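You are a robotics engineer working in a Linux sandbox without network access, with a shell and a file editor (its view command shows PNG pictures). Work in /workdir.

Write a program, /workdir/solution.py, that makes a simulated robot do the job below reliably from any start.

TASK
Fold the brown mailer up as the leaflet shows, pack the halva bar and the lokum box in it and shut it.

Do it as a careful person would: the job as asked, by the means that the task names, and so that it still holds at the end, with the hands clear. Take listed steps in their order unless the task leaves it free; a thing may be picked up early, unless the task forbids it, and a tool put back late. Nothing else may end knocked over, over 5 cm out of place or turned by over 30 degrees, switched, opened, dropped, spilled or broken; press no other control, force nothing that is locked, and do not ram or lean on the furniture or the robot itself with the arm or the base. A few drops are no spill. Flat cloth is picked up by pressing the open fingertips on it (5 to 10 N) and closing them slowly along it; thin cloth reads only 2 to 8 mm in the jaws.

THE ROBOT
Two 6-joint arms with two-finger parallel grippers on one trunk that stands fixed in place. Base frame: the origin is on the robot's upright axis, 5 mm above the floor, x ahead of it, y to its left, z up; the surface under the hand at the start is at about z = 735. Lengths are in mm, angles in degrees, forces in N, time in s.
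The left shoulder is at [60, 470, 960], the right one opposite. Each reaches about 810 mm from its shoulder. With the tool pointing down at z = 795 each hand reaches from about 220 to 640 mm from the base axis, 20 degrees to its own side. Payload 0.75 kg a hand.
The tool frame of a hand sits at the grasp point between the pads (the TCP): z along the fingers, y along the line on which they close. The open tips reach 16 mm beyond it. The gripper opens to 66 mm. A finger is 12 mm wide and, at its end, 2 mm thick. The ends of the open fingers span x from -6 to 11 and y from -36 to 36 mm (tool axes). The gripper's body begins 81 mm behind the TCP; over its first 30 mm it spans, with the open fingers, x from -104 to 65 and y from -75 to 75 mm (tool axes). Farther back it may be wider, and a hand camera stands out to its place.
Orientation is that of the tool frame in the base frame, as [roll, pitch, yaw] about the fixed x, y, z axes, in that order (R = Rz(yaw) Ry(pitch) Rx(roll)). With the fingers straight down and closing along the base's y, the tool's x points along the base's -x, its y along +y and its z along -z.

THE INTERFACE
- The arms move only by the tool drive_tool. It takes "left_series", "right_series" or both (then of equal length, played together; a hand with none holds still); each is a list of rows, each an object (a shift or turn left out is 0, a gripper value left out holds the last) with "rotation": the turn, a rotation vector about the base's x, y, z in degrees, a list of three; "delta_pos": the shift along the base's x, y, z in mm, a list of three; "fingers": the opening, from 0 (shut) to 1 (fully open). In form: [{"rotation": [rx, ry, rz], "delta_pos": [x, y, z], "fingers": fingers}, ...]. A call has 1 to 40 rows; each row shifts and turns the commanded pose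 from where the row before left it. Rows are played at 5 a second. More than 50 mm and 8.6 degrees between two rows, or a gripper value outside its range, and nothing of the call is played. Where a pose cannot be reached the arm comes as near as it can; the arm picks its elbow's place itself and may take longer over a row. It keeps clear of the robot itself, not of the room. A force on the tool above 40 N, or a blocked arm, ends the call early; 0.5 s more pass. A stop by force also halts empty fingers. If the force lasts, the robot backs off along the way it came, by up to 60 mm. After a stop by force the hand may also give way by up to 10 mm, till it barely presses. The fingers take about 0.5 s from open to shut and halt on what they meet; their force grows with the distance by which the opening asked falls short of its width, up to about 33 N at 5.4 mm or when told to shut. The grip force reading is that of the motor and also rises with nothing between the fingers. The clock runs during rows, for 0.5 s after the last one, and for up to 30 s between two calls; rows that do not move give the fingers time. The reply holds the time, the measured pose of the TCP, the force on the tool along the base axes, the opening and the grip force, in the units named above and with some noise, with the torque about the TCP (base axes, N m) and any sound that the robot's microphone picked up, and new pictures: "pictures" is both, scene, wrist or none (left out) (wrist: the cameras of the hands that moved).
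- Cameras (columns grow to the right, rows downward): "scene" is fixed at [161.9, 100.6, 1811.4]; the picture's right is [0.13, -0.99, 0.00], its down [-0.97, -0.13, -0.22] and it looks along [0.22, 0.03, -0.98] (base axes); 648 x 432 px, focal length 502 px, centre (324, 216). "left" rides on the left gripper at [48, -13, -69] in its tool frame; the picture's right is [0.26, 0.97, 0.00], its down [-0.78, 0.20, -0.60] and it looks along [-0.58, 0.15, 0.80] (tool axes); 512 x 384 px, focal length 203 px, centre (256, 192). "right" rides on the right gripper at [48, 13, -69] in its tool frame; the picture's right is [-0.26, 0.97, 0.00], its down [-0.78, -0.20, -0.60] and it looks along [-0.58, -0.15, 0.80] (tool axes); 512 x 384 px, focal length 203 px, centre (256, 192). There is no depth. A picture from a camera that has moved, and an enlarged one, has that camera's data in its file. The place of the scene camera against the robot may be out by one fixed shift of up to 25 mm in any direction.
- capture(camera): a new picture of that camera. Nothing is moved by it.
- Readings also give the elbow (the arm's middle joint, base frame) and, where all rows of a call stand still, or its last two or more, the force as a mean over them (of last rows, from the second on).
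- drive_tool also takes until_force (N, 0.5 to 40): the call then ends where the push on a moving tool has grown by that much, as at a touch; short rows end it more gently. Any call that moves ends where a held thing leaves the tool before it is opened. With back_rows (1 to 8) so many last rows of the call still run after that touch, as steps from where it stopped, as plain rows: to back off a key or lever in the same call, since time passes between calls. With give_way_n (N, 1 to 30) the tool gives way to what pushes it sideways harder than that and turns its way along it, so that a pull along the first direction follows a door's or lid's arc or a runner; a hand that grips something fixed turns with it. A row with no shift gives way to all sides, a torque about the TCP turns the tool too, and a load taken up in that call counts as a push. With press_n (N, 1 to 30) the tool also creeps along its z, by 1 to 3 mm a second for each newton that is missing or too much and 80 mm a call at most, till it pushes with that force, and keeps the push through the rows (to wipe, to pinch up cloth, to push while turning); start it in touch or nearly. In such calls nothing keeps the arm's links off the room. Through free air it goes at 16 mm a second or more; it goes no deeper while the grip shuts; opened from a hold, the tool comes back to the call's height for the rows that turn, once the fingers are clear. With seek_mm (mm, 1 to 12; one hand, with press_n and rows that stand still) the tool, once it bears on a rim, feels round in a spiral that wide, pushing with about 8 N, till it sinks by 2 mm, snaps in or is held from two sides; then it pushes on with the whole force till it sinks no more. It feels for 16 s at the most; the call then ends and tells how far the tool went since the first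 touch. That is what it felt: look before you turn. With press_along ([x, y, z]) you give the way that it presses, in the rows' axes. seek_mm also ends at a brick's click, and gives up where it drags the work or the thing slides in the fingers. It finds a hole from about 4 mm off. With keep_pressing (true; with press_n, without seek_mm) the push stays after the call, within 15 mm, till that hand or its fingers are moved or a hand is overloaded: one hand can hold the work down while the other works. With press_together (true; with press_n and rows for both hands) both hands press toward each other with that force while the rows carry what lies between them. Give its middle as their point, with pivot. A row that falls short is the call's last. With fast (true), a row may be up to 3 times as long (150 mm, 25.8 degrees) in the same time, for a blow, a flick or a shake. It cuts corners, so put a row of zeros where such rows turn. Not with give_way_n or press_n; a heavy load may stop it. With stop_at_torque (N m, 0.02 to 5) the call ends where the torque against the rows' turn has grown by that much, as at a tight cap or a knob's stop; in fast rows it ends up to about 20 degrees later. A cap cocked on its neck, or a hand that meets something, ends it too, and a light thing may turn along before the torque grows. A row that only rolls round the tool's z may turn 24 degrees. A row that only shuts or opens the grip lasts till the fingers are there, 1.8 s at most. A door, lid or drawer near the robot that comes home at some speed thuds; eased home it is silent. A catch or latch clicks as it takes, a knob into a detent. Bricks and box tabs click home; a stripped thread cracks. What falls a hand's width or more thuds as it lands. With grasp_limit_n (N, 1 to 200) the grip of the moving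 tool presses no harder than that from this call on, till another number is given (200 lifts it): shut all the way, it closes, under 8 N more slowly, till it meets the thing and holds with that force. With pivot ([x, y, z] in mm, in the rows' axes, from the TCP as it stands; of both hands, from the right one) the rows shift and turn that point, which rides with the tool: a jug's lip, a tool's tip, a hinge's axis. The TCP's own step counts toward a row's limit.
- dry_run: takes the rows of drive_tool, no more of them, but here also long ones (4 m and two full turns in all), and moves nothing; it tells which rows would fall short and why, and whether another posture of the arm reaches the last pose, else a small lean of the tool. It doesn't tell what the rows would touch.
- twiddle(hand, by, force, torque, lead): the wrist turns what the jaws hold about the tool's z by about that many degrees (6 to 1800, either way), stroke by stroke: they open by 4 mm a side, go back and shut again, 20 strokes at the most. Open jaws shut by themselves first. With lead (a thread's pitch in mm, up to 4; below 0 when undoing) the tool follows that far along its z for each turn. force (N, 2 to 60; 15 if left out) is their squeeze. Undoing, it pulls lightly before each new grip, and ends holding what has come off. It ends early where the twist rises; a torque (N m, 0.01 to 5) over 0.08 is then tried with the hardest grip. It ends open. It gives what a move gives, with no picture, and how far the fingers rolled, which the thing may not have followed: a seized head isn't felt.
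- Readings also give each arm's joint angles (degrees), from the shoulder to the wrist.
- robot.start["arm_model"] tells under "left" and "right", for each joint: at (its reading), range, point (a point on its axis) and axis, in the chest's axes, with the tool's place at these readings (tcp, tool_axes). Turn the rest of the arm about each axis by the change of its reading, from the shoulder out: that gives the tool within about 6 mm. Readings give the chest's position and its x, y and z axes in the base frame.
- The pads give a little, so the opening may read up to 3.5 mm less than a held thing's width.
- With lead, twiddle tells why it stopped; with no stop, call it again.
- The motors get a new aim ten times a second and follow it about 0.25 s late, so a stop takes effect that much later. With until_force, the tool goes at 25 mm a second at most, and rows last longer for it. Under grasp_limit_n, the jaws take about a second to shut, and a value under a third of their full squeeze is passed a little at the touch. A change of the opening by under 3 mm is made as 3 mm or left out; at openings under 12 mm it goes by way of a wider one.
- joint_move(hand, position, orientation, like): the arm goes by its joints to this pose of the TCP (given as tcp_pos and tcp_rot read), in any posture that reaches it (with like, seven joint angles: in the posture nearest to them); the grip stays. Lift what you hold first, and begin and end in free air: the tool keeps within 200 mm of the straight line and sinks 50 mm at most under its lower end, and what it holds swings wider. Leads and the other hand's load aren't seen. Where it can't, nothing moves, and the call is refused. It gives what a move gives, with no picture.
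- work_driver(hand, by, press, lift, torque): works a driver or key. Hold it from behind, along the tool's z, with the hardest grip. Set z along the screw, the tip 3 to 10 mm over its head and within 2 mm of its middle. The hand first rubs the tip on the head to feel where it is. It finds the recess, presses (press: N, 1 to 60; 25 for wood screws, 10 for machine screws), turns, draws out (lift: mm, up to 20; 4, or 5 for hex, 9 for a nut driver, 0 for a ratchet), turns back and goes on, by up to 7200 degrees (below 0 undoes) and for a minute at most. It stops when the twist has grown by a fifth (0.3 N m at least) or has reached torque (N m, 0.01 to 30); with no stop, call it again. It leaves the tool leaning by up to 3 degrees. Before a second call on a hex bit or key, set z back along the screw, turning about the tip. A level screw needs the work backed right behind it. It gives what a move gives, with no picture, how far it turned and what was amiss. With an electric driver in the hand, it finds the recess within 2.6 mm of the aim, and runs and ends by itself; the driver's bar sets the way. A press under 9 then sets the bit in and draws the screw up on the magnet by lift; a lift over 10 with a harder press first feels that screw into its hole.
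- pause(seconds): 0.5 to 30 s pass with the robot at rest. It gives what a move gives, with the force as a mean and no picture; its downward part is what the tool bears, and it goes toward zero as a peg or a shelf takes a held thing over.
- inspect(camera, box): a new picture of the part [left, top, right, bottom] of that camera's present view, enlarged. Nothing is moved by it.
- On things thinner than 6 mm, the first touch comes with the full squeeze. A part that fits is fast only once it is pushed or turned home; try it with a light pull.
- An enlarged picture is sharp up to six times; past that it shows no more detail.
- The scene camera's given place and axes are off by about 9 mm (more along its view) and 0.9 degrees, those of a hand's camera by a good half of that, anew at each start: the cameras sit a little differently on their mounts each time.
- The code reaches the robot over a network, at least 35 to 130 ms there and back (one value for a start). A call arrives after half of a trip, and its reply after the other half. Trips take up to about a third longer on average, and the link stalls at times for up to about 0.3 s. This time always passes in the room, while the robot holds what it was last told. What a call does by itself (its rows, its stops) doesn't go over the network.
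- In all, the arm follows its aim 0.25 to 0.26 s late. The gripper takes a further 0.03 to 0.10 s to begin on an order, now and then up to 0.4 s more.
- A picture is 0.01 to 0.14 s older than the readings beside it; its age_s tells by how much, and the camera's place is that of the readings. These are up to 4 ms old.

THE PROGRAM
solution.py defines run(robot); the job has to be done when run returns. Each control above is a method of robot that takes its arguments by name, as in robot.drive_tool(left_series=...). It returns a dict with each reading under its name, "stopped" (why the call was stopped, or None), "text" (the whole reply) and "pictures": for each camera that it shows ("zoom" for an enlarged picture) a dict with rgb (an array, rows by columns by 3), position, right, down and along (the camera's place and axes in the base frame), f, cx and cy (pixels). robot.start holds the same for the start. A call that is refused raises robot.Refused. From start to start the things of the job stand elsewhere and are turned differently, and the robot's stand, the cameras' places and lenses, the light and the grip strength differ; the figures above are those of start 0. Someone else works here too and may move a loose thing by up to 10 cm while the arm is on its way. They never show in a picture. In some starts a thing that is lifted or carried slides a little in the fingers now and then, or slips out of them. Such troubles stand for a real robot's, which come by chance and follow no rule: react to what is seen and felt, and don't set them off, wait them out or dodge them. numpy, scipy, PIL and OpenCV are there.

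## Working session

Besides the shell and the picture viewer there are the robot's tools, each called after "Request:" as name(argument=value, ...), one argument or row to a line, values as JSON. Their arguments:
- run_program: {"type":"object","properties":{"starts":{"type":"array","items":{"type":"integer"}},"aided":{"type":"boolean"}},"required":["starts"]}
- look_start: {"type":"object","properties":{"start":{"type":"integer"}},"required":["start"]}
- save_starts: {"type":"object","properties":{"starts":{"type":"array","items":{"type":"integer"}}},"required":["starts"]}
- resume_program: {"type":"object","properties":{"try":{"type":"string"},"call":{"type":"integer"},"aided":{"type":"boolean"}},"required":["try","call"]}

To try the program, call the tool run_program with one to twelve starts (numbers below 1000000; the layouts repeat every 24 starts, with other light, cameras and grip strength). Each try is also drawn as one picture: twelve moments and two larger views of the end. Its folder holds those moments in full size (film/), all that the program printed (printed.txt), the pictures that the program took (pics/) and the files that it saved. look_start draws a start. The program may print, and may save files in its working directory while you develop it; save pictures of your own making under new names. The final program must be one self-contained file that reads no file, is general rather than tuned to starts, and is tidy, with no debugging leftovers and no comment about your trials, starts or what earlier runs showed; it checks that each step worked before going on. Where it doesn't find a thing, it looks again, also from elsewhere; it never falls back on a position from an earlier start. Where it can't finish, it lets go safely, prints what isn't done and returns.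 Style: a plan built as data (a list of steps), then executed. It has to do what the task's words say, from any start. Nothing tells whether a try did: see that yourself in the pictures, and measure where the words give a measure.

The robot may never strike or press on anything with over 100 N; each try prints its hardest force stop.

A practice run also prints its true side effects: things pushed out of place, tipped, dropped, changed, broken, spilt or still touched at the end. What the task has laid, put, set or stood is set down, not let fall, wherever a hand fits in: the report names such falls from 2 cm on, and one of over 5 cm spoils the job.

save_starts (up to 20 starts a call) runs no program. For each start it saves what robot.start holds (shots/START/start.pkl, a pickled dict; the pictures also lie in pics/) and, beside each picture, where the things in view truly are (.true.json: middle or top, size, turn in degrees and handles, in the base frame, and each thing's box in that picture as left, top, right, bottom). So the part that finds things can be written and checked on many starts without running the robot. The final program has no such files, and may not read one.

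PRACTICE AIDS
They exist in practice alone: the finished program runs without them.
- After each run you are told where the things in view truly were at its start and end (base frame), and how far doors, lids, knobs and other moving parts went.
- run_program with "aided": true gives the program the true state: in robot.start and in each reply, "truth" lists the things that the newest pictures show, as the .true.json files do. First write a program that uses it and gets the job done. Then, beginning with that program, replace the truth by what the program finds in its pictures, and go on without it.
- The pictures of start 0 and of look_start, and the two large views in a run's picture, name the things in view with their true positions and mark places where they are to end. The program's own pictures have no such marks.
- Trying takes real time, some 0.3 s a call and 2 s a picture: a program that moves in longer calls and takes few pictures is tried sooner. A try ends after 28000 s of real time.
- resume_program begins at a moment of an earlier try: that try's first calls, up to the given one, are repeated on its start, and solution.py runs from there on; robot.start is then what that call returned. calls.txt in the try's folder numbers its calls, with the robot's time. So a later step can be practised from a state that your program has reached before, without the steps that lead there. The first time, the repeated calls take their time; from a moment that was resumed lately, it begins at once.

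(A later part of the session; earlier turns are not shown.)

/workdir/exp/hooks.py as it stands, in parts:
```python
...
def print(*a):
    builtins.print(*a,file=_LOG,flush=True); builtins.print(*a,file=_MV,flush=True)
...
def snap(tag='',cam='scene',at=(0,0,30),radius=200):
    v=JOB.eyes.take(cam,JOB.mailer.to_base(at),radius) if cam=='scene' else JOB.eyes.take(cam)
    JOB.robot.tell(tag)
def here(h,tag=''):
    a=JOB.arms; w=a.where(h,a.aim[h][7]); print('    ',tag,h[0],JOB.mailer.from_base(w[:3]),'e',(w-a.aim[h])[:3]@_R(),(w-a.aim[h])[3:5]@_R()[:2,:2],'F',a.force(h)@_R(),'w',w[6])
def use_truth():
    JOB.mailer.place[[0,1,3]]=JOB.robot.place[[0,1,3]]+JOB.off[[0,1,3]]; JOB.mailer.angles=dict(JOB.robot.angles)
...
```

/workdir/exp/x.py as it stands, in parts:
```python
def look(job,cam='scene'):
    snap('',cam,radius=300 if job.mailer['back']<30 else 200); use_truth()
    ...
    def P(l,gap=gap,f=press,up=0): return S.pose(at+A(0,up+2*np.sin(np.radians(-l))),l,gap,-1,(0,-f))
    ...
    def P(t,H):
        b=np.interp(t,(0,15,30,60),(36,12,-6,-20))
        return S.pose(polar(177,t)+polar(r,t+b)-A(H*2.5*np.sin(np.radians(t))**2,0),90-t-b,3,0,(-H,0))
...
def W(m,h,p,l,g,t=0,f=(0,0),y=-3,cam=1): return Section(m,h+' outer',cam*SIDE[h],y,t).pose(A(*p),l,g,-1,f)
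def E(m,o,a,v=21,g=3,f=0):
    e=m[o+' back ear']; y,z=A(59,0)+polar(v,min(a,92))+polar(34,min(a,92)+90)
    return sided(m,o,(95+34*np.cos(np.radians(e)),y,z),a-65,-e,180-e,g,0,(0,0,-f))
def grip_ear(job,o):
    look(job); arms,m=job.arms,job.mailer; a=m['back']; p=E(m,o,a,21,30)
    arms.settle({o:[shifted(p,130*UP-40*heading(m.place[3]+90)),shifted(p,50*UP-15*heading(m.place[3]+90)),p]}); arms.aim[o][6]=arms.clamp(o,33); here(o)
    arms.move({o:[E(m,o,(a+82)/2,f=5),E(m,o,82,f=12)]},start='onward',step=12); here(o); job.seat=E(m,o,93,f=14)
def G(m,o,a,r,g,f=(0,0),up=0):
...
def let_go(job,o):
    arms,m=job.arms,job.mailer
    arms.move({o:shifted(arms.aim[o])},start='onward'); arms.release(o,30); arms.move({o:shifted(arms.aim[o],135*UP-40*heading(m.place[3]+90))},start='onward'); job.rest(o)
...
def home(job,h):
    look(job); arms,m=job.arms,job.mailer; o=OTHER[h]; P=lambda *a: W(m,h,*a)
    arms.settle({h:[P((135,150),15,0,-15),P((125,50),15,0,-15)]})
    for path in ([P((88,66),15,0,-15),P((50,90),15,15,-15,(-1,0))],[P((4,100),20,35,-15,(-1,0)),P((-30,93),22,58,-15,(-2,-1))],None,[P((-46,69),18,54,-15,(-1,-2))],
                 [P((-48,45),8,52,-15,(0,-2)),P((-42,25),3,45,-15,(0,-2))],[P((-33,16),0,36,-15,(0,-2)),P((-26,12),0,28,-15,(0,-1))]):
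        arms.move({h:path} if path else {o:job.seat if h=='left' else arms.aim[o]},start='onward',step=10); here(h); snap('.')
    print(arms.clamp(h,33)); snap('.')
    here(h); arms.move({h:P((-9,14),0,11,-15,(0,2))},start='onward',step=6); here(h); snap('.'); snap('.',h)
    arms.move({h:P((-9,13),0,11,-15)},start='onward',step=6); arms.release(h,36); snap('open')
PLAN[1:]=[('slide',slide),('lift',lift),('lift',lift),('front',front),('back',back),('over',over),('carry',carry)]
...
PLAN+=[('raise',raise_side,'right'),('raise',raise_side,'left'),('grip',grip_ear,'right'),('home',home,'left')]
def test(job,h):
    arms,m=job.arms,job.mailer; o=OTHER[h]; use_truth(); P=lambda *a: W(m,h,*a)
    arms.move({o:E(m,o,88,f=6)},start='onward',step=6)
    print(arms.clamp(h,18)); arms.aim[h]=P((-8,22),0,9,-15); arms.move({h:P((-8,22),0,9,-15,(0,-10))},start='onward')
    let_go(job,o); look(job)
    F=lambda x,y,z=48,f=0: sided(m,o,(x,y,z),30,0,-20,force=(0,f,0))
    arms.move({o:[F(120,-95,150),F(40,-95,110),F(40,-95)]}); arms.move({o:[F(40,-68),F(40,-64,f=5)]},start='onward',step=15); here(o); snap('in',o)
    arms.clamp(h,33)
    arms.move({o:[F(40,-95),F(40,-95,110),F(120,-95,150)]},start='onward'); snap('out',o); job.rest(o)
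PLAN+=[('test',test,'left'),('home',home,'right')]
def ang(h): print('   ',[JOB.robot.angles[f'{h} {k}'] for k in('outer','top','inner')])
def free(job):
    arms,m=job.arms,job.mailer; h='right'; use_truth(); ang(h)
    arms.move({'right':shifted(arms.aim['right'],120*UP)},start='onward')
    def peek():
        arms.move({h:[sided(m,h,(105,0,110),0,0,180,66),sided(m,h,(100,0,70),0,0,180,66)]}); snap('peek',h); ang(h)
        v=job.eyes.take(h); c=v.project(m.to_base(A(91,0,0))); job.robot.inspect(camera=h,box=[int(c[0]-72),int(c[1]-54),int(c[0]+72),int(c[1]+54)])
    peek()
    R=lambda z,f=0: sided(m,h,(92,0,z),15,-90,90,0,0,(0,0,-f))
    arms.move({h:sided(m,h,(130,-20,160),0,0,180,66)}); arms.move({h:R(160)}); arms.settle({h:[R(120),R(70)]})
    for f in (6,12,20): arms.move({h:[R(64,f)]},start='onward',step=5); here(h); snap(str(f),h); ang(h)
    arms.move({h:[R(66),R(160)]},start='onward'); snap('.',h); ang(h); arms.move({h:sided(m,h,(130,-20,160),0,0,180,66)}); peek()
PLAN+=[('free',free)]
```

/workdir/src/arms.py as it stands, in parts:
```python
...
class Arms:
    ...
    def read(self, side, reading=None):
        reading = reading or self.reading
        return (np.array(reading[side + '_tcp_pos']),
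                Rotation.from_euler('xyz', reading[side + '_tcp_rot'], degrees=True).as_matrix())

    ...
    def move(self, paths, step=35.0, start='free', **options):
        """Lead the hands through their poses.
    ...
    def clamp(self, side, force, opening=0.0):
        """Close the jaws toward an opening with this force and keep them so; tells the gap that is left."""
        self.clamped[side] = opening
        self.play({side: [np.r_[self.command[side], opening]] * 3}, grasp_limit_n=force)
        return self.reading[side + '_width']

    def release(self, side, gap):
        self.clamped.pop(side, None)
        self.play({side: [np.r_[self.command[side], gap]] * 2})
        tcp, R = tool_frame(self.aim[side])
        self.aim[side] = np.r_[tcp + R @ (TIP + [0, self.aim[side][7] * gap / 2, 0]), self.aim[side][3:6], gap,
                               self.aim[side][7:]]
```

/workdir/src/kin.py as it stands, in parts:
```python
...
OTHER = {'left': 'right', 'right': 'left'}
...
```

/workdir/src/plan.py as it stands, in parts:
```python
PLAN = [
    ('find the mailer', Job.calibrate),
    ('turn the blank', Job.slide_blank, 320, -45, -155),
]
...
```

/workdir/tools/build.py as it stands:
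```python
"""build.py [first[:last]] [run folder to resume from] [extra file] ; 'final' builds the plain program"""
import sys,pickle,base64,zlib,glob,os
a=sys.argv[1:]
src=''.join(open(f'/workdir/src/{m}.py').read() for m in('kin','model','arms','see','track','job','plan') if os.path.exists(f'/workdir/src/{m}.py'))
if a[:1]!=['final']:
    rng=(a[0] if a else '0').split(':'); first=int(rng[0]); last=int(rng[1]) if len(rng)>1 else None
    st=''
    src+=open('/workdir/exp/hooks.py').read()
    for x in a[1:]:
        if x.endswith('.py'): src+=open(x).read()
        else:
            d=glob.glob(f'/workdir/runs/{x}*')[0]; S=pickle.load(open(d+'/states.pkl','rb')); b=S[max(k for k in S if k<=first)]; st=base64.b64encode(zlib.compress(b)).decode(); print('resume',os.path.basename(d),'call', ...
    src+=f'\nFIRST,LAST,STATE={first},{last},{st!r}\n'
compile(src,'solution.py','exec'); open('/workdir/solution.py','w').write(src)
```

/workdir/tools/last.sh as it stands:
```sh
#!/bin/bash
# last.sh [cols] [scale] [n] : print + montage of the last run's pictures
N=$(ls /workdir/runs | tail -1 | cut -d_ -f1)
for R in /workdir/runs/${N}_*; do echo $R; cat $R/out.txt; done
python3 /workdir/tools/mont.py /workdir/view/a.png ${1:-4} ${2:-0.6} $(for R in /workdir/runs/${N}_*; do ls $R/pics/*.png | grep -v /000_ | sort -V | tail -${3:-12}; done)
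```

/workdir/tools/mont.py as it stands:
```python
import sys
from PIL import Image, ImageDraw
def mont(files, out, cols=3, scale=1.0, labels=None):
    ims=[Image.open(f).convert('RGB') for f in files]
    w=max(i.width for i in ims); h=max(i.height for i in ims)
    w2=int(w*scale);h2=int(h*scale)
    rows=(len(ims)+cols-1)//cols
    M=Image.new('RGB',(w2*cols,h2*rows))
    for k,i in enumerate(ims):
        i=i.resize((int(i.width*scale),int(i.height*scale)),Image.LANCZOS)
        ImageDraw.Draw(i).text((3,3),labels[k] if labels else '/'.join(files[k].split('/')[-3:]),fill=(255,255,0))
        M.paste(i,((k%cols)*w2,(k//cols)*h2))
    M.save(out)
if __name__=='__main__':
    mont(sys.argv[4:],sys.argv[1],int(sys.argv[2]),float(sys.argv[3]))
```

```bash
cd /workdir; ls runs/070_start22/pics; ls runs/069_start22/pics; cat runs/069_start22/out.txt; cat runs/070_start22/printed.txt | head -60; tools/last.sh 3 0.9 9 >/dev/null
```

```text
356_zoom.json
356_zoom.png
357_scene.json
357_scene.png
361_right.json
361_right.png
362_right.json
362_right.png
363_zoom.json
363_zoom.png
370_right.json
370_right.png
372_right.json
372_right.png
375_right.json
375_right.png
377_right.json
377_right.png
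381_right.json
381_right.png
382_right.json
382_right.png
383_zoom.json
383_zoom.png
332_scene.json
332_scene.png
333_zoom.json
333_zoom.png
337_zoom.json
337_zoom.png
339_zoom.json
339_zoom.png
341_zoom.json
341_zoom.png
343_zoom.json
343_zoom.png
345_zoom.json
345_zoom.png
347_zoom.json
347_zoom.png
349_zoom.json
349_zoom.png
351_zoom.json
351_zoom.png
352_right.json
352_right.png
355_zoom.json
355_zoom.png
359_zoom.json
359_zoom.png
361_zoom.json
361_zoom.png
363_zoom.json
363_zoom.png
== 15 home (call 274, 582.9 s)
275   TRUE  [361. -44. 743. -87.]  front=91 back=88 flap=-3? LfEa=90? LbEa=90? LOu=90 LTo=67 LIn=113 RfEa=88 RbEa=85 ROu=41? RTo=4
      r [147.6  -5.7  88.6] e [-0.6 -2.7 -1.4] [0.2 0.1] F [ 1.4 -0.1 -6.7] w 14.8
279   TRUE . [361. -44. 743. -87.]  front=91 back=87 RbEa=87 ROu=68 RIn=2
      r [70.8 -4.4 90.9] e [ 2.6 -1.4 -2.1] [-0.   0.1] F [ 7.2 -5.   4. ] w 57.5
281   TRUE . [361. -43. 744. -87.] tilt1 front=91 back=87 RfEa=90 RbEa=90 ROu=90 RTo=35 RIn=13
      r [70.2 -4.2 91.3] e [ 2.  -1.2 -1.7] [0.1 0. ] F [ 6.7 -5.2  3.1] w 57.5
283   TRUE . [361. -43. 744. -87.] tilt1 front=91 back=87
      r [54.8 -4.1 68.2] e [ 2.6 -1.1 -0.8] [0.1 0.2] F [ 6.7 -3.9  3.7] w 54.3
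285   TRUE . [361. -43. 743. -87.]  front=91 back=86 RTo=73
      r [54.4 -4.8 25.3] e [-1.8 -1.8  0.3] [ 0.4 -0.1] F [ 4.6 -2.2  4.4] w 44.6
287   TRUE . [361. -43. 743. -87.]  front=91 back=86 RTo=99 RIn=37
      r [69.9 -3.  14.8] e [-2.3  0.   2.8] [ 0.5 -0. ] F [-1.   0.8  4.9] w 27.9
289   TRUE . [361. -42. 743. -87.]  front=91 back=86 RIn=60
21.1
291   TRUE . [361. -42. 743. -87.]  front=91 back=86 RTo=84 RIn=82
      r [76.3 -2.5 14.5] e [4.1 0.5 2.5] [ 0.2 -0.2] F [ 0.3 -1.7 12.4] w 21.1
      r [88.9 -2.1 15.2] e [-0.3  0.9  1.2] [ 0.6 -0.2] F [-7.5  4.3 -5.9] w 8.2
293   TRUE . [361. -42. 743. -87.]  front=91 back=86 RTo=70 RIn=110
294   TRUE . [361. -42. 743. -87.]  front=91 back=86?
297   TRUE open [361. -42. 743. -87.]  front=91 back=86?
== 16 free (call 297, 608.1 s)
300   TRUE  [361. -43. 743. -88.]  front=91 back=86 LfEa=90 LbEa=90? LOu=90 LTo=67 LIn=113 RfEa=90 RbEa=90? ROu=90? RTo=70 RIn=109
302   TRUE open [360. -36. 743. -89.]  front=91 back=83 LOu=88 LTo=57 LIn=96
304   TRUE . [360. -36. 743. -89.]  front=91 back=83 RIn=108
end 304 627.6
```

View /workdir/view/a.png

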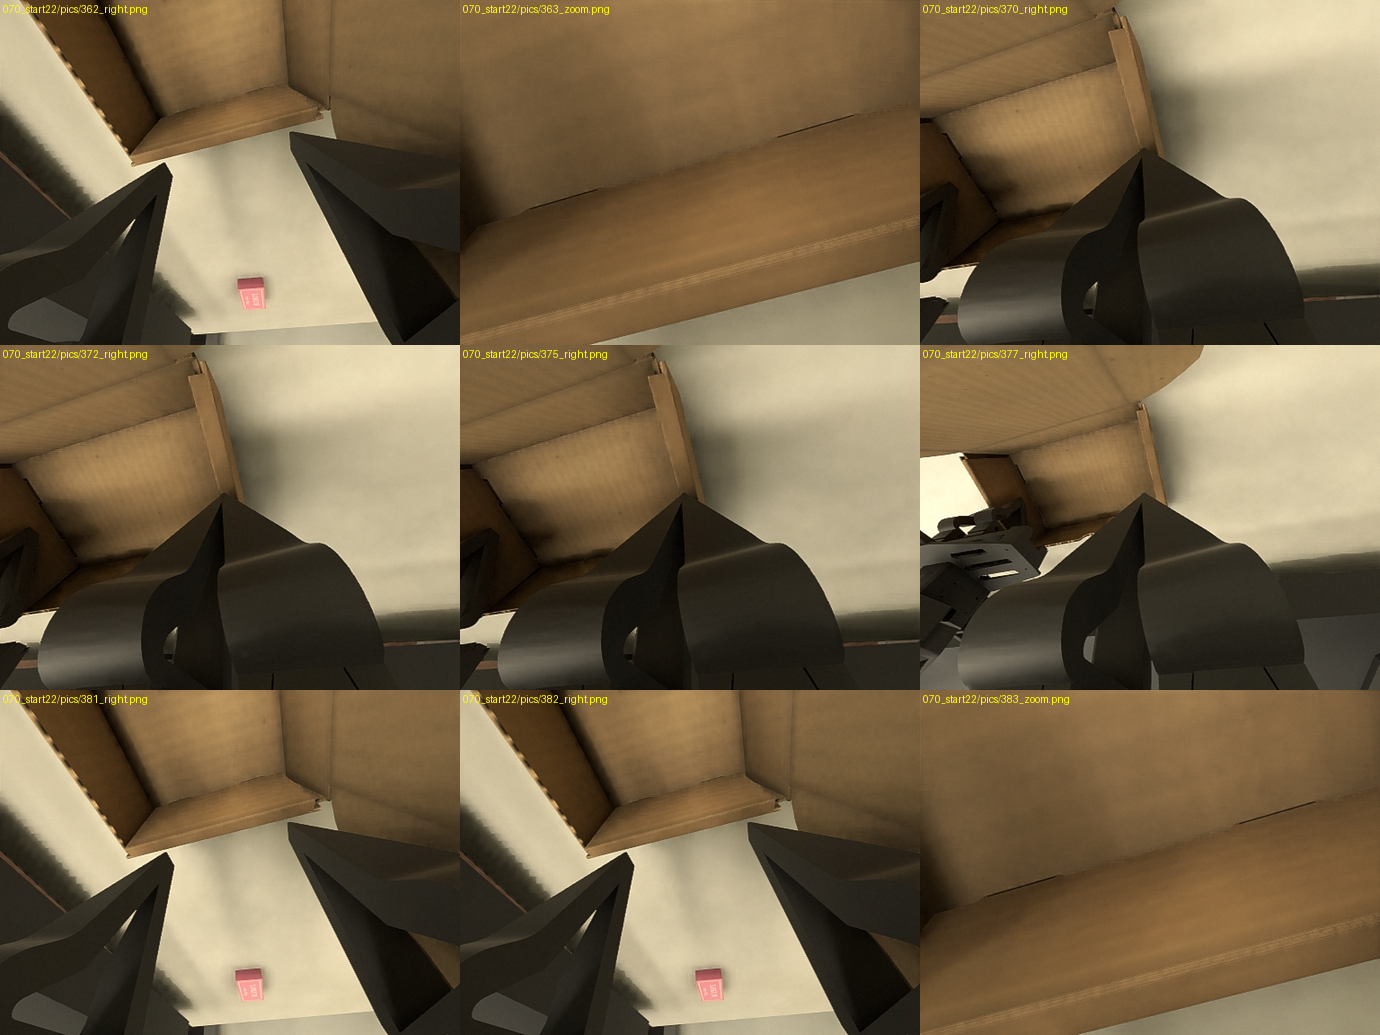

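View /workdir/start0/pics/000_scene.png

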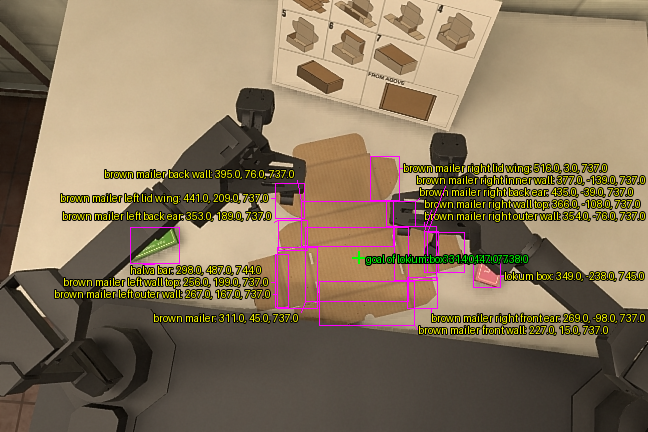

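```bash
cd /workdir; python3 - <<'E'
s=open('exp/x.py').read()
i=s.index('def free(job):')
s=s[:i]+'''def free(job):
    arms,m=job.arms,job.mailer; h='right'; use_truth(); ang(h)
    for f in (14,9,6,4,2):
        print(f,arms.clamp(h,f),arms.reading[h+'_finger_force']); arms.move({h:[arms.aim[h]]*10},start='onward'); snap('.',h); ang(h)
    arms.release(h,30); snap('.',h); ang(h)
PLAN+=[('free',free)]
'''
open('exp/x.py','w').write(s)
E
python3 tools/build.py 16 069 exp/x.py
```

```text
resume 069_start22 call 297
```

Request:
resume_program(
  try="069_start22",
  call=297,
  aided=true,
)

```text
start 22: the program ran to its end; ended at 634 s after 18 calls; force stops 0; side effects: sweet box left side is still touched; sweet box left inner is still touched; picture: runs/071_start22/film.png
truly, at the start (base frame, mm): brown mailer middle [330.0, -123.0, 743.0], turned -112.0 degrees; halva bar middle [325.0, 365.0, 750.0], turned 23.0 degrees; brown mailer inside top [333.0, -125.0, 744.0], turned -112.0 degrees; lokum box middle [337.0, -503.0, 751.0], turned -94.0 degrees; brown mailer left outer wall middle [378.0, -4.0, 743.0], turned to -0.0 degrees (shut 90.0, open 0.0); brown mailer left wall top middle [391.0, 28.0, 743.0], turned to 0.0 degrees (shut 90.0, open 0.0); brown mailer left front ear middle [294.0, 22.0, 743.0], turned to -0.0 degrees (shut 90.0, open 0.0); brown mailer left inner wall middle [404.0, 59.0, 743.0], turned to 0.0 degrees (shut 90.0, open 0.0); brown mailer right lid wing middle [453.0, -292.0, 743.0], turned to 0.0 degrees (shut 90.0, open 0.0); brown mailer right back ear middle [365.0, -269.0, 743.0], turned to 0.0 degrees (shut 90.0, open 0.0); brown mailer left back ear middle [457.0, -44.0, 743.0], turned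 to 0.0 degrees (shut 90.0, open 0.0); brown mailer right outer wall middle [281.0, -242.0, 743.0], turned to -0.0 degrees (shut 90.0, open 0.0); brown mailer right wall top middle [268.0, -274.0, 743.0], turned to 0.0 degrees (shut 90.0, open 0.0); brown mailer lid middle [494.0, -190.0, 743.0], turned to -0.0 degrees (shut 90.0, open 0.0); brown mailer front wall middle [247.0, -89.0, 743.0], turned to 0.0 degrees (shut 90.0, open 0.0); brown mailer back wall middle [413.0, -157.0, 743.0], turned to -0.0 degrees (shut 90.0, open 0.0)
truly, at the end (base frame, mm): brown mailer middle [361.0, -43.0, 743.0], turned -87.0 degrees; halva bar middle [325.0, 365.0, 750.0], turned 23.0 degrees; brown mailer inside top [365.0, -43.0, 744.0], turned -87.0 degrees; lokum box middle [337.0, -503.0, 751.0], turned -94.0 degrees; brown mailer left inner wall middle [356.0, 49.0, 776.0], turned to 112.3 degrees (shut 90.0, open 0.0); brown mailer left outer wall middle [356.0, 55.0, 773.0], turned to 90.1 degrees (shut 90.0, open 0.0); brown mailer right outer wall middle [365.0, -142.0, 773.0], turned to 89.9 degrees (shut 90.0, open 0.0); brown mailer right inner wall middle [365.0, -134.0, 776.0], turned to 109.1 degrees (shut 90.0, open 0.0); brown mailer right front ear middle [333.0, -140.0, 771.0], turned to 89.6 degrees (shut 90.0, open 0.0); brown mailer left wall top middle [356.0, 52.0, 805.0], turned to 67.7 degrees (shut 90.0, open 0.0); brown mailer right wall top middle [365.0, -138.0, 805.0], turned to 69.5 degrees (shut 90.0, open 0.0); brown mailer front wall middle [302.0, -46.0, 773.0], turned to 91.0 degrees (shut 90.0, open 0.0); brown mailer left lid wing middle [423.0, 69.0, 862.0], turned to -0.9 degrees (shut 90.0, open 0.0); brown mailer back wall middle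 [422.0, -40.0, 773.0], turned to 86.1 degrees (shut 90.0, open 0.0); brown mailer right lid wing middle [433.0, -150.0, 862.0], turned to 0.4 degrees (shut 90.0, open 0.0); brown mailer lid middle [428.0, -40.0, 861.0], turned to 0.2 degrees (shut 90.0, open 0.0)
truly, parts that move: brown mailer left outer wall turns from 90 (shut) to 0 (open) degrees: -0 at the start, -0 to 90.3 on the way, 90.1 at the end; brown mailer left wall top turns from 90 (shut) to 0 (open) degrees: 0 at the start, 0 to 67.7 on the way, 67.7 at the end; brown mailer left front ear turns from 90 (shut) to 0 (open) degrees: -0 at the start, -0 to 89.6 on the way, 89.6 at the end; brown mailer left inner wall turns from 90 (shut) to 0 (open) degrees: 0 at the start, 0 to 112.4 on the way, 112.3 at the end; brown mailer right lid wing turns from 90 (shut) to 0 (open) degrees: 0 at the start, 0 to 0.4 on the way, 0.4 at the end; brown mailer right back ear turns from 90 (shut) to 0 (open) degrees: 0 at the start, 0 to 0 on the way, 0 at the end; brown mailer left back ear turns from 90 (shut) to 0 (open) degrees: 0 at the start, 0 to 0 on the way, 0 at the end; brown mailer right outer wall turns from 90 (shut) to 0 (open) degrees: -0 at the start, -0 to 90 on the way, 89.9 at the end
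```

```bash
cd /workdir; tools/last.sh 3 0.9 6
```

```text
/workdir/runs/071_start22
== 16 free (call 298, 608.2 s)
    [89.9, 69.5, 109.0]
14 8.7 12.2
301   TRUE . [361. -43. 743. -87.]  front=91 back=86 flap=-3? LfEa=90 LbEa=90? LOu=90 LTo=68 LIn=112 RfEa=90 RbEa=90? ROu=90 RTo=70 RIn=110
    [90.0, 70.3, 109.7]
9 8.7 12.3
304   TRUE . [361. -43. 743. -87.]  front=91 back=86
    [90.0, 70.4, 109.7]
6 8.7 12.1
307   TRUE . [361. -43. 743. -87.]  front=91 back=86
    [90.0, 70.4, 109.6]
4 8.7 12.2
310   TRUE . [361. -43. 743. -87.]  front=91 back=86
    [90.0, 70.5, 109.6]
2 8.7 12.0
313   TRUE . [361. -43. 743. -87.]  front=91 back=86
    [90.0, 70.5, 109.6]
315   TRUE . [361. -43. 743. -87.]  front=91 back=86
    [89.9, 69.5, 109.1]
end 315 634.2
```

```bash
cd /workdir; python3 - <<'E'
s=open('exp/x.py').read()
i=s.index('def free(job):')
s=s[:i]+'''def free(job):
    arms,m=job.arms,job.mailer; h='right'; use_truth(); ang(h); P=lambda *a: W(m,h,*a)
    for f in (6,3):
        print(f,arms.clamp(h,f),arms.reading[h+'_finger_force']); arms.move({h:[arms.aim[h]]*10},start='onward'); print(arms.reading[h+'_width'],arms.reading[h+'_finger_force']); snap('.',h); ang(h)
        arms.release(h,20)
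    arms.aim[h]=P((-13,13),0,20,-15)
    for z,f in ((16,(4,0)),(14,(6,-4)),(8,(8,-6))):
        arms.move({h:P((-8.5,z),0,24,-15,f)},start='onward',step=3); here(h); snap('.',h); ang(h)
    arms.move({h:P((-14,14),0,24,-15)},start='onward',step=3); here(h); snap('.',h); ang(h)
PLAN+=[('free',free)]
'''
open('exp/x.py','w').write(s)
E
python3 tools/build.py 16 069 exp/x.py
```

```text
resume 069_start22 call 297
```

Request:
resume_program(
  try="069_start22",
  call=297,
  aided=true,
)

```text
start 22: the program ran to its end; ended at 628 s after 17 calls; force stops 0; side effects: sweet box left side is still touched; sweet box left inner is still touched; picture: runs/072_start22/film.png
truly, at the start (base frame, mm): brown mailer middle [330.0, -123.0, 743.0], turned -112.0 degrees; halva bar middle [325.0, 365.0, 750.0], turned 23.0 degrees; brown mailer inside top [333.0, -125.0, 744.0], turned -112.0 degrees; lokum box middle [337.0, -503.0, 751.0], turned -94.0 degrees; brown mailer left outer wall middle [378.0, -4.0, 743.0], turned to -0.0 degrees (shut 90.0, open 0.0); brown mailer left wall top middle [391.0, 28.0, 743.0], turned to 0.0 degrees (shut 90.0, open 0.0); brown mailer left front ear middle [294.0, 22.0, 743.0], turned to -0.0 degrees (shut 90.0, open 0.0); brown mailer left inner wall middle [404.0, 59.0, 743.0], turned to 0.0 degrees (shut 90.0, open 0.0); brown mailer right lid wing middle [453.0, -292.0, 743.0], turned to 0.0 degrees (shut 90.0, open 0.0); brown mailer right back ear middle [365.0, -269.0, 743.0], turned to 0.0 degrees (shut 90.0, open 0.0); brown mailer left back ear middle [457.0, -44.0, 743.0], turned to 0.0 degrees (shut 90.0, open 0.0); brown mailer right outer wall middle [281.0, -242.0, 743.0], turned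 to -0.0 degrees (shut 90.0, open 0.0); brown mailer right wall top middle [268.0, -274.0, 743.0], turned to 0.0 degrees (shut 90.0, open 0.0); brown mailer lid middle [494.0, -190.0, 743.0], turned to -0.0 degrees (shut 90.0, open 0.0); brown mailer front wall middle [247.0, -89.0, 743.0], turned to 0.0 degrees (shut 90.0, open 0.0); brown mailer back wall middle [413.0, -157.0, 743.0], turned to -0.0 degrees (shut 90.0, open 0.0)
truly, at the end (base frame, mm): brown mailer middle [358.0, -45.0, 743.0], turned -88.0 degrees; halva bar middle [325.0, 365.0, 750.0], turned 23.0 degrees; brown mailer inside top [362.0, -45.0, 745.0], turned -88.0 degrees; lokum box middle [337.0, -503.0, 751.0], turned -94.0 degrees; brown mailer left inner wall middle [355.0, 47.0, 776.0], turned to 112.4 degrees (shut 90.0, open 0.0); brown mailer left outer wall middle [355.0, 53.0, 773.0], turned to 90.1 degrees (shut 90.0, open 0.0); brown mailer right outer wall middle [362.0, -144.0, 774.0], turned to 89.9 degrees (shut 90.0, open 0.0); brown mailer right inner wall middle [362.0, -137.0, 777.0], turned to 109.6 degrees (shut 90.0, open 0.0); brown mailer right front ear middle [330.0, -142.0, 772.0], turned to 89.6 degrees (shut 90.0, open 0.0); brown mailer left wall top middle [355.0, 50.0, 805.0], turned to 67.6 degrees (shut 90.0, open 0.0); brown mailer right wall top middle [362.0, -140.0, 806.0], turned to 69.3 degrees (shut 90.0, open 0.0); brown mailer front wall middle [300.0, -47.0, 773.0], turned to 91.0 degrees (shut 90.0, open 0.0); brown mailer left lid wing middle [422.0, 67.0, 862.0], turned to -0.9 degrees (shut 90.0, open 0.0); brown mailer back wall middle [420.0, -43.0, 774.0], turned to 86.0 degrees (shut 90.0, open 0.0); brown mailer right lid wing middle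 [429.0, -152.0, 863.0], turned to 0.4 degrees (shut 90.0, open 0.0); brown mailer lid middle [426.0, -43.0, 861.0], turned to 0.2 degrees (shut 90.0, open 0.0)
truly, parts that move: brown mailer left outer wall turns from 90 (shut) to 0 (open) degrees: -0 at the start, -0 to 90.3 on the way, 90.1 at the end; brown mailer left wall top turns from 90 (shut) to 0 (open) degrees: 0 at the start, 0 to 67.9 on the way, 67.6 at the end; brown mailer left front ear turns from 90 (shut) to 0 (open) degrees: -0 at the start, -0 to 89.6 on the way, 89.6 at the end; brown mailer left inner wall turns from 90 (shut) to 0 (open) degrees: 0 at the start, 0 to 112.8 on the way, 112.4 at the end; brown mailer right lid wing turns from 90 (shut) to 0 (open) degrees: 0 at the start, 0 to 0.4 on the way, 0.4 at the end; brown mailer right back ear turns from 90 (shut) to 0 (open) degrees: 0 at the start, 0 to 0 on the way, 0 at the end; brown mailer left back ear turns from 90 (shut) to 0 (open) degrees: 0 at the start, 0 to 0 on the way, 0 at the end; brown mailer right outer wall turns from 90 (shut) to 0 (open) degrees: -0 at the start, -0 to 90 on the way, 89.9 at the end
```

```bash
cd /workdir; tools/last.sh 3 0.9 6
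```

```text
/workdir/runs/072_start22
== 16 free (call 298, 608.2 s)
    [89.9, 69.5, 109.0]
6 8.7 11.4
8.7 10.7
301   TRUE . [361. -43. 743. -87.]  front=91 back=86 flap=-3? LfEa=90 LbEa=90? LOu=90 LTo=68 LIn=112 RfEa=90 RbEa=90? ROu=90 RTo=70 RIn=110
    [90.0, 70.4, 109.7]
3 9.0 5.4
9.0 5.2
305   TRUE . [361. -44. 743. -87.]  front=91 back=86
    [89.9, 71.6, 108.5]
      r [91.2 -3.7 15.1] e [ 1.5 -0.7 -0.9] [0.1 0.1] F [-10.3   4.3  -5.9] w 24.8
308   TRUE . [360. -44. 744. -88.] tilt1 front=91 back=86
    [89.9, 69.3, 109.3]
      r [92.4 -4.2 13.9] e [ 2.7 -1.2 -0.1] [-0.1  0.2] F [-5.7 -0.2  2.7] w 25.2
310   TRUE . [359. -45. 743. -88.]  front=91 back=86
    [89.9, 69.3, 109.3]
      r [92.7 -3.9  6.2] e [ 3.  -0.9 -1.8] [-0.2  0.1] F [-8.7  0.7  8.3] w 25.4
312   TRUE . [359. -45. 743. -88.]  front=91 back=86
    [89.9, 69.3, 109.5]
      r [85.3 -5.6  9.8] e [ 1.1 -2.6 -4.2] [-0.1  0.2] F [ 0.1 -0.1 -4.7] w 24.1
314   TRUE . [358. -46. 743. -88.]  front=91 back=86
    [89.9, 69.3, 109.6]
end 314 628.3
```

```bash
cd /workdir; python3 - <<'E'
s=open('exp/x.py').read()
i=s.index('def free(job):')
s=s[:i]+'''def free(job):
    arms,m=job.arms,job.mailer; h='right'; use_truth(); ang(h); P=lambda *a: W(m,h,*a)
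    arms.move({h:P((-15,24),0,24,-15)}); 
    print(arms.clamp(h,9),arms.reading[h+'_finger_force']); arms.aim[h]=P((-8,24),0,9,-15); snap('.',h); ang(h)
    for z,f in ((24,(0,-8)),(22,(0,-16)),(12,(0,-18))):
        arms.move({h:P((-8,z),0,9,-15,f)},start='onward',step=2); here(h); snap('.',h); ang(h)
    arms.move({h:P((-8,12),0,9,-15)},start='onward'); arms.release(h,24); here(h); snap('.',h); ang(h)
PLAN+=[('free',free)]
'''
open('exp/x.py','w').write(s)
E
python3 tools/build.py 16 069 exp/x.py
```

```text
resume 069_start22 call 297
```

Request:
resume_program(
  try="069_start22",
  call=297,
  aided=true,
)

```text
start 22: the program ran to its end; ended at 621 s after 13 calls; force stops 0; side effects: sweet box left side is still touched; sweet box left inner is still touched; picture: runs/073_start22/film.png
truly, at the start (base frame, mm): brown mailer middle [330.0, -123.0, 743.0], turned -112.0 degrees; halva bar middle [325.0, 365.0, 750.0], turned 23.0 degrees; brown mailer inside top [333.0, -125.0, 744.0], turned -112.0 degrees; lokum box middle [337.0, -503.0, 751.0], turned -94.0 degrees; brown mailer left outer wall middle [378.0, -4.0, 743.0], turned to -0.0 degrees (shut 90.0, open 0.0); brown mailer left wall top middle [391.0, 28.0, 743.0], turned to 0.0 degrees (shut 90.0, open 0.0); brown mailer left front ear middle [294.0, 22.0, 743.0], turned to -0.0 degrees (shut 90.0, open 0.0); brown mailer left inner wall middle [404.0, 59.0, 743.0], turned to 0.0 degrees (shut 90.0, open 0.0); brown mailer right lid wing middle [453.0, -292.0, 743.0], turned to 0.0 degrees (shut 90.0, open 0.0); brown mailer right back ear middle [365.0, -269.0, 743.0], turned to 0.0 degrees (shut 90.0, open 0.0); brown mailer left back ear middle [457.0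, -44.0, 743.0], turned to 0.0 degrees (shut 90.0, open 0.0); brown mailer right outer wall middle [281.0, -242.0, 743.0], turned to -0.0 degrees (shut 90.0, open 0.0); brown mailer right wall top middle [268.0, -274.0, 743.0], turned to 0.0 degrees (shut 90.0, open 0.0); brown mailer lid middle [494.0, -190.0, 743.0], turned to -0.0 degrees (shut 90.0, open 0.0); brown mailer front wall middle [247.0, -89.0, 743.0], turned to 0.0 degrees (shut 90.0, open 0.0); brown mailer back wall middle [413.0, -157.0, 743.0], turned to -0.0 degrees (shut 90.0, open 0.0)
truly, at the end (base frame, mm): brown mailer middle [360.0, -43.0, 743.0], turned -88.0 degrees; halva bar middle [325.0, 365.0, 750.0], turned 23.0 degrees; brown mailer inside top [364.0, -43.0, 744.0], turned -88.0 degrees; lokum box middle [337.0, -503.0, 751.0], turned -94.0 degrees; brown mailer left inner wall middle [357.0, 49.0, 776.0], turned to 112.4 degrees (shut 90.0, open 0.0); brown mailer left outer wall middle [356.0, 55.0, 773.0], turned to 90.1 degrees (shut 90.0, open 0.0); brown mailer right outer wall middle [365.0, -141.0, 773.0], turned to 89.6 degrees (shut 90.0, open 0.0); brown mailer right inner wall middle [364.0, -134.0, 775.0], turned to 98.7 degrees (shut 90.0, open 0.0); brown mailer right front ear middle [332.0, -139.0, 771.0], turned to 89.5 degrees (shut 90.0, open 0.0); brown mailer left wall top middle [356.0, 52.0, 805.0], turned to 67.6 degrees (shut 90.0, open 0.0); brown mailer right wall top middle [364.0, -138.0, 804.0], turned to 80.6 degrees (shut 90.0, open 0.0); brown mailer front wall middle [302.0, -45.0, 773.0], turned to 91.1 degrees (shut 90.0, open 0.0); brown mailer left lid wing middle [422.0, 69.0, 862.0], turned to -0.9 degrees (shut 90.0, open 0.0); brown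 mailer back wall middle [421.0, -40.0, 773.0], turned to 86.7 degrees (shut 90.0, open 0.0); brown mailer right lid wing middle [431.0, -150.0, 862.0], turned to 0.4 degrees (shut 90.0, open 0.0); brown mailer lid middle [426.0, -40.0, 861.0], turned to 0.2 degrees (shut 90.0, open 0.0)
truly, parts that move: brown mailer left outer wall turns from 90 (shut) to 0 (open) degrees: -0 at the start, -0 to 90.3 on the way, 90.1 at the end; brown mailer left wall top turns from 90 (shut) to 0 (open) degrees: 0 at the start, 0 to 67.7 on the way, 67.6 at the end; brown mailer left front ear turns from 90 (shut) to 0 (open) degrees: -0 at the start, -0 to 89.7 on the way, 89.6 at the end; brown mailer left inner wall turns from 90 (shut) to 0 (open) degrees: 0 at the start, 0 to 112.4 on the way, 112.4 at the end; brown mailer right lid wing turns from 90 (shut) to 0 (open) degrees: 0 at the start, 0 to 0.4 on the way, 0.4 at the end; brown mailer right back ear turns from 90 (shut) to 0 (open) degrees: 0 at the start, 0 to 0 on the way, 0 at the end; brown mailer left back ear turns from 90 (shut) to 0 (open) degrees: 0 at the start, 0 to 0 on the way, 0 at the end; brown mailer right outer wall turns from 90 (shut) to 0 (open) degrees: -0 at the start, -0 to 90 on the way, 89.6 at the end
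```

```bash
cd /workdir; tools/last.sh 3 0.9 6
```

```text
/workdir/runs/073_start22
== 16 free (call 298, 608.2 s)
    [89.9, 69.5, 109.0]
9.0 5.5
301   TRUE . [361. -43. 743. -87.]  front=91 back=86 flap=-3? LfEa=90 LbEa=90? LOu=90 LTo=68 LIn=112 RfEa=90 RbEa=90? ROu=90 RTo=71 RIn=109
    [90.0, 70.8, 109.3]
      r [91.1 -2.8 20.9] e [ 0.9  0.2 -3.1] [-0.1  0.2] F [-3.   2.2 -0.7] w 9.0
303   TRUE . [361. -43. 743. -87.]  front=91 back=86
    [90.0, 70.8, 109.3]
   ! 304 ['heard: click, click']
      r [91.2 -3.2 17.4] e [ 1.  -0.2 -4.6] [-0.2  0.4] F [ 0.4  0.5 12.2] w 9.5
305   TRUE . [361. -43. 743. -88.]  front=91 back=86 RTo=81 RIn=100
    [89.7, 80.7, 99.7]
      r [91.3 -4.7  2.3] e [ 1.1 -1.7 -9.7] [-0.3  0.8] F [-3.1  1.8 10.6] w 9.4
307   TRUE . [361. -43. 743. -88.]  front=91 back=87
    [89.7, 80.7, 99.6]
      r [84.8 -3.3  3.1] e [ 2.1 -0.3 -8.9] [-0.8  0.4] F [-0.6  1.  -2.1] w 24.1
310   TRUE . [360. -43. 743. -88.]  front=91 back=87
    [89.6, 80.6, 98.7]
end 310 621.2
```

```bash
cd /workdir
python3 - <<'E'
s=open('exp/x.py').read()
i=s.index('def test(job,h):')
s=s[:i].replace("job.seat=E(m,o,93,f=14)","job.seat=E(m,o,88,f=14)").replace("arms.release(h,36); snap('open')","arms.release(h,24); snap('open')")+'''def ang(h): print('   ',[JOB.robot.angles[f'{h} {k}'] for k in('outer','top','inner')])
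def seat(job,h):
    arms,m=job.arms,job.mailer; use_truth(); ang(h); P=lambda *a: W(m,h,*a)
    arms.move({h:P((-15,28),0,24,-15)}); 
    print(arms.clamp(h,9),arms.reading[h+'_finger_force']); arms.aim[h]=P((-8,28),0,9,-15); snap('.',h); ang(h)
    for z,f in ((28,(0,-8)),(26,(0,-15)),(24,(0,-20)),(20,(0,-22))):
        arms.move({h:P((-8,z),0,9,-15,f)},start='onward',step=2); here(h); heard='click' in arms.reading['text']; snap('.',h); ang(h)
        if heard: break
    arms.move({h:P((-8,22),0,9,-15)},start='onward'); arms.release(h,24); snap('.',h); ang(h)
def swap(job,h):
    arms,m=job.arms,job.mailer; o=OTHER[h]; use_truth(); P=lambda *a: W(m,h,*a)
    let_go(job,o); look(job); snap('.',h)
    print(arms.clamp(h,33)); arms.aim[h]=P((-8,22),0,9,-15); arms.move({h:P((-8,22),0,9,-15,(0,-10))},start='onward')
PLAN+=[('seat',seat,'left'),('swap',swap,'left'),('home',home,'right'),('seat',seat,'right')]
'''
open('exp/x.py','w').write(s)
E
python3 tools/build.py 12 063 exp/x.py
```

```text
resume 063_start22 call 225
```

Request:
resume_program(
  try="063_start22",
  call=225,
  aided=true,
)

```text
start 22: the program ran to its end; ended at 618 s after 88 calls; force stops 0; side effects: sweet box left side is still touched; sweet box left inner is still touched; picture: runs/074_start22/film.png
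truly, at the start (base frame, mm): brown mailer middle [330.0, -123.0, 743.0], turned -112.0 degrees; halva bar middle [325.0, 365.0, 750.0], turned 23.0 degrees; brown mailer inside top [333.0, -125.0, 744.0], turned -112.0 degrees; lokum box middle [337.0, -503.0, 751.0], turned -94.0 degrees; brown mailer left outer wall middle [378.0, -4.0, 743.0], turned to -0.0 degrees (shut 90.0, open 0.0); brown mailer left wall top middle [391.0, 28.0, 743.0], turned to 0.0 degrees (shut 90.0, open 0.0); brown mailer left front ear middle [294.0, 22.0, 743.0], turned to -0.0 degrees (shut 90.0, open 0.0); brown mailer left inner wall middle [404.0, 59.0, 743.0], turned to 0.0 degrees (shut 90.0, open 0.0); brown mailer right lid wing middle [453.0, -292.0, 743.0], turned to 0.0 degrees (shut 90.0, open 0.0); brown mailer right back ear middle [365.0, -269.0, 743.0], turned to 0.0 degrees (shut 90.0, open 0.0); brown mailer left back ear middle [457.0, -44.0, 743.0], turned to 0.0 degrees (shut 90.0, open 0.0); brown mailer right outer wall middle [281.0, -242.0, 743.0], turned to -0.0 degrees (shut 90.0, open 0.0); brown mailer right wall top middle [268.0, -274.0, 743.0], turned to 0.0 degrees (shut 90.0, open 0.0); brown mailer lid middle [494.0, -190.0, 743.0], turned to -0.0 degrees (shut 90.0, open 0.0); brown mailer front wall middle [247.0, -89.0, 743.0], turned to 0.0 degrees (shut 90.0, open 0.0); brown mailer back wall middle [413.0, -157.0, 743.0], turned to -0.0 degrees (shut 90.0, open 0.0)
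truly, at the end (base frame, mm): brown mailer middle [355.0, -37.0, 743.0], turned -88.0 degrees; halva bar middle [325.0, 365.0, 750.0], turned 23.0 degrees; brown mailer inside top [359.0, -37.0, 744.0], turned -88.0 degrees; lokum box middle [337.0, -503.0, 751.0], turned -94.0 degrees; brown mailer right inner wall middle [358.0, -128.0, 775.0], turned to 99.7 degrees (shut 90.0, open 0.0); brown mailer right outer wall middle [358.0, -135.0, 773.0], turned to 89.6 degrees (shut 90.0, open 0.0); brown mailer left outer wall middle [351.0, 61.0, 773.0], turned to 90.2 degrees (shut 90.0, open 0.0); brown mailer left inner wall middle [351.0, 55.0, 775.0], turned to 103.0 degrees (shut 90.0, open 0.0); brown mailer right wall top middle [358.0, -132.0, 804.0], turned to 79.6 degrees (shut 90.0, open 0.0); brown mailer right front ear middle [323.0, -133.0, 774.0], turned to 89.5 degrees (shut 90.0, open 0.0); brown mailer left wall top middle [351.0, 58.0, 804.0], turned to 77.3 degrees (shut 90.0, open 0.0); brown mailer front wall middle [293.0, -39.0, 773.0], turned to 86.1 degrees (shut 90.0, open 0.0); brown mailer right lid wing middle [426.0, -144.0, 862.0], turned to 0.4 degrees (shut 90.0, open 0.0); brown mailer back wall middle [416.0, -35.0, 773.0], turned to 85.6 degrees (shut 90.0, open 0.0); brown mailer left lid wing middle [418.0, 75.0, 862.0], turned to 0.6 degrees (shut 90.0, open 0.0); brown mailer lid middle [422.0, -35.0, 861.0], turned to 0.6 degrees (shut 90.0, open 0.0)
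truly, parts that move: brown mailer left outer wall turns from 90 (shut) to 0 (open) degrees: -0 at the start, -0 to 90.8 on the way, 90.2 at the end; brown mailer left wall top turns from 90 (shut) to 0 (open) degrees: 0 at the start, 0 to 98.8 on the way, 77.3 at the end; brown mailer left front ear turns from 90 (shut) to 0 (open) degrees: -0 at the start, -0 to 95.8 on the way, 89.7 at the end; brown mailer left inner wall turns from 90 (shut) to 0 (open) degrees: 0 at the start, 0 to 109.5 on the way, 103 at the end; brown mailer right lid wing turns from 90 (shut) to 0 (open) degrees: 0 at the start, 0 to 0.4 on the way, 0.4 at the end; brown mailer right back ear turns from 90 (shut) to 0 (open) degrees: 0 at the start, 0 to 91 on the way, 89.5 at the end; brown mailer left back ear turns from 90 (shut) to 0 (open) degrees: 0 at the start, 0 to 93.5 on the way, 89.7 at the end; brown mailer right outer wall turns from 90 (shut) to 0 (open) degrees: -0 at the start, -0 to 90.5 on the way, 89.6 at the end
```

```bash
cd /workdir; tools/last.sh 4 0.6 12
```

```text
/workdir/runs/074_start22
== 12 grip (call 226, 518.6 s)
227   TRUE  [365. -39. 743. -91.]  front=90? back=64? flap=-3? LfEa=89 LbEa=84 LOu=43 RfEa=88 RbEa=85 ROu=42 RTo=4
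      r [96.  40.6 35.4] e [-2.   2.8  1.5] [ 0.3 -0.2] F [-4.7  3.3 -0.2] w 2.0
      r [98.9 29.8 26.9] e [1.  1.6 1.4] [0.2 0.5] F [-4.8  5.2  6.4] w 2.0
== 13 home (call 233, 530.9 s)
234   TRUE  [363. -41. 743. -90.]  front=85 back=82 LfEa=89 LbEa=84 LOu=43? RfEa=88 RbEa=86 ROu=41 RTo=4
      l [-146.5   -4.7   89.7] e [ 1.7 -1.7 -0.3] [-0.1 -0.4] F [-8.2 -3.9  1.5] w 14.8
238   TRUE . [363. -41. 743. -90.]  front=85? back=82? LOu=70 LTo=3 LIn=2
      l [-68.4  -6.2  91.4] e [-0.2 -3.2 -1.6] [0.4 0.2] F [-10.   -5.4   2.8] w 57.5
240   TRUE . [361. -43. 744. -89.]  front=85? back=82? LfEa=96 LbEa=94 LOu=91 LTo=36 LIn=13 RbEa=88
      l [-67.6  -6.5  91.8] e [ 0.6 -3.5 -1.2] [0.3 0.2] F [-9.3 -5.8  3.7] w 57.5
242   TRUE . [360. -43. 743. -89.]  front=85? back=82? LfEa=91 LbEa=91
      l [-52.9  -3.8  68.1] e [-0.7 -0.8 -0.9] [0.3 0. ] F [-9.1 -5.2  1.6] w 54.3
244   TRUE . [360. -43. 743. -89.]  front=85? back=82? LTo=74
      l [-53.5  -4.3  26.8] e [ 2.7 -1.3  1.8] [ 0.1 -0. ] F [-9.  -4.4  3.7] w 44.6
246   TRUE . [360. -43. 743. -89.]  front=86 back=82? LTo=98 LIn=37
      l [-69.2  -2.7  16.4] e [3.  0.3 4.4] [-0.4 -0.4] F [3.7 2.9 6.3] w 27.2
248   TRUE . [360. -45. 743. -89.]  front=86 back=82? LIn=60
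22.8
250   TRUE . [360. -45. 743. -89.]  front=86 back=82? LfEa=90 LbEa=90 LTo=89 LIn=74
      l [-73.2  -2.7  16.1] e [-1.   0.3  4.1] [-0.  -0.3] F [-4.7 -1.6  9.1] w 22.8
      l [-87.3  -2.4  17.7] e [1.9 0.6 3.7] [-0.2 -0.3] F [ 7.6  2.3 -2.7] w 8.3
252   TRUE . [361. -45. 743. -89.]  front=86? back=90 LTo=71 LIn=110
253   TRUE . [361. -45. 743. -89.]  front=86? back=90
256   TRUE open [361. -45. 743. -89.]  front=86? back=90 LIn=100
== 14 seat (call 256, 555.3 s)
    [89.2, 71.0, 99.7]
14.3 7.0
259   TRUE . [357. -41. 743. -88.]  front=86? back=90 LTo=72
    [89.4, 72.4, 100.7]
      l [-89.2  -6.7  20.9] e [ 1.  -3.7 -7.1] [0.6 1. ] F [ 0.9  1.2 -0.4] w 14.0
261   TRUE . [356. -42. 743. -88.]  front=86? back=90 LIn=102
    [89.4, 71.9, 101.6]
      l [-89.4  -7.4  19.9] e [ 0.8 -4.4 -6.1] [0.6 1.2] F [-3.6 -2.2 10.5] w 14.0
263   TRUE . [356. -42. 743. -88.]  front=86? back=90
    [89.4, 71.8, 101.9]
      l [-89.1  -8.7  12.1] e [  1.1  -5.7 -11.9] [0.5 1.4] F [ 0.9 -0.4 12.8] w 14.4
265   TRUE . [356. -42. 743. -88.]  front=86? back=90 LTo=71 LIn=104
    [89.5, 70.8, 103.8]
      l [-91.2 -10.6   2.7] e [ -1.   -7.6 -17.3] [1.  1.5] F [ 5.6  3.8 10.6] w 12.7
267   TRUE . [355. -41. 743. -88.]  front=86? back=90 LIn=107
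    [89.7, 69.6, 106.8]
270   TRUE . [356. -41. 743. -88.]  front=86? back=90 LTo=76 LIn=103
    [89.7, 75.8, 103.3]
== 15 swap (call 270, 569.3 s)
275   TRUE  [357. -41. 743. -89.]  front=85 back=83 LfEa=90 LbEa=90 LOu=90 LTo=77 LIn=102 RfEa=88? RbEa=87? ROu=41? RTo=4
276   TRUE . [357. -41. 743. -89.]  front=85 back=83
8.2
== 16 home (call 278, 583.7 s)
279   TRUE  [355. -38. 743. -88.]  front=85 back=83 LfEa=90 LbEa=90 LOu=90 LTo=77 LIn=103 RfEa=88? RbEa=87? ROu=41? RTo=4
      r [148.3  -4.4  89.1] e [ 0.1 -1.4 -0.9] [0.  0.1] F [ 1.8 -0.2 -6.2] w 14.7
283   TRUE . [355. -38. 743. -88.]  front=85 back=83? RbEa=85 ROu=68 RIn=2
      r [71.5 -3.8 90.8] e [ 3.3 -0.8 -2.2] [-0.5  0.3] F [ 8.1 -5.4  2.7] w 57.6
285   TRUE . [354. -37. 743. -88.]  front=85 back=83? RfEa=91 RbEa=91 ROu=90 RTo=34 RIn=13
      r [70.1 -3.3 91.2] e [ 1.9 -0.3 -1.8] [-0.4  0.2] F [ 7.9 -4.2  3.1] w 57.7
287   TRUE . [354. -37. 743. -88.]  front=85 back=83?
      r [54.1 -3.  68.5] e [ 1.9  0.  -0.5] [-0.  0.] F [ 7.9 -3.7  2.5] w 54.6
289   TRUE . [354. -37. 743. -88.]  front=85 back=83? RTo=72
      r [53.9 -3.9 26.8] e [-2.3 -0.9  1.8] [0.5 0.1] F [ 5.7 -3.8  4. ] w 45.5
291   TRUE . [354. -37. 743. -88.]  front=85 back=84 RfEa=90 RTo=90 RIn=46
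      r [71.6 -2.6 14.7] e [-0.6  0.4  2.7] [ 0.3 -0.3] F [-1.4 -0.2  4.8] w 26.3
293   TRUE . [355. -36. 743. -88.]  front=85 back=84 RIn=70
8.2
295   TRUE . [356. -34. 743. -88.]  front=85 back=84 LTo=77 RTo=70 RIn=110
      r [87.5 -1.3 13.2] e [15.3  1.7  1.2] [-0.6  0. ] F [ 4.3 -1.6  7.6] w 8.2
      r [89.  -2.6 14.8] e [-0.2  0.4  0.8] [0.4 0. ] F [-8.9  4.4 -7.4] w 8.2
297   TRUE . [355. -36. 743. -88.]  front=85 back=84
298   TRUE . [355. -36. 743. -88.]  front=85 back=84
301   TRUE open [355. -37. 743. -88.]  front=85 back=84 RIn=102
== 17 seat (call 301, 606.7 s)
    [89.4, 70.1, 102.3]
10.4 6.1
304   TRUE . [354. -38. 743. -88.]  front=85 back=84? RIn=108
    [89.8, 69.5, 108.1]
      r [91.  -1.5 29.4] e [0.8 1.5 1.4] [-0.2  0. ] F [-1.6 -0.5 -0.5] w 8.7
306   TRUE . [354. -37. 743. -88.]  front=85 back=84? RIn=110
    [89.9, 70.1, 110.0]
      r [90.8 -1.7 28.9] e [0.6 1.3 2.9] [-0.1  0.1] F [-0.4 -0.8 16. ] w 8.8
308   TRUE . [354. -37. 743. -88.]  front=85 back=84? RTo=75 RIn=105
    [90.0, 75.2, 105.0]
   ! 309 ['heard: click, click']
      r [90.5 -1.5 25.6] e [0.3 1.5 1.6] [-0.2  0.1] F [ 3.  -2.6 21.9] w 9.4
310   TRUE . [354. -37. 743. -88.]  front=85 back=84? RTo=80 RIn=100
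    [89.9, 80.2, 100.2]
313   TRUE . [355. -37. 743. -88.]  front=86 back=84?
    [89.6, 79.6, 99.6]
end 313 618.1
```

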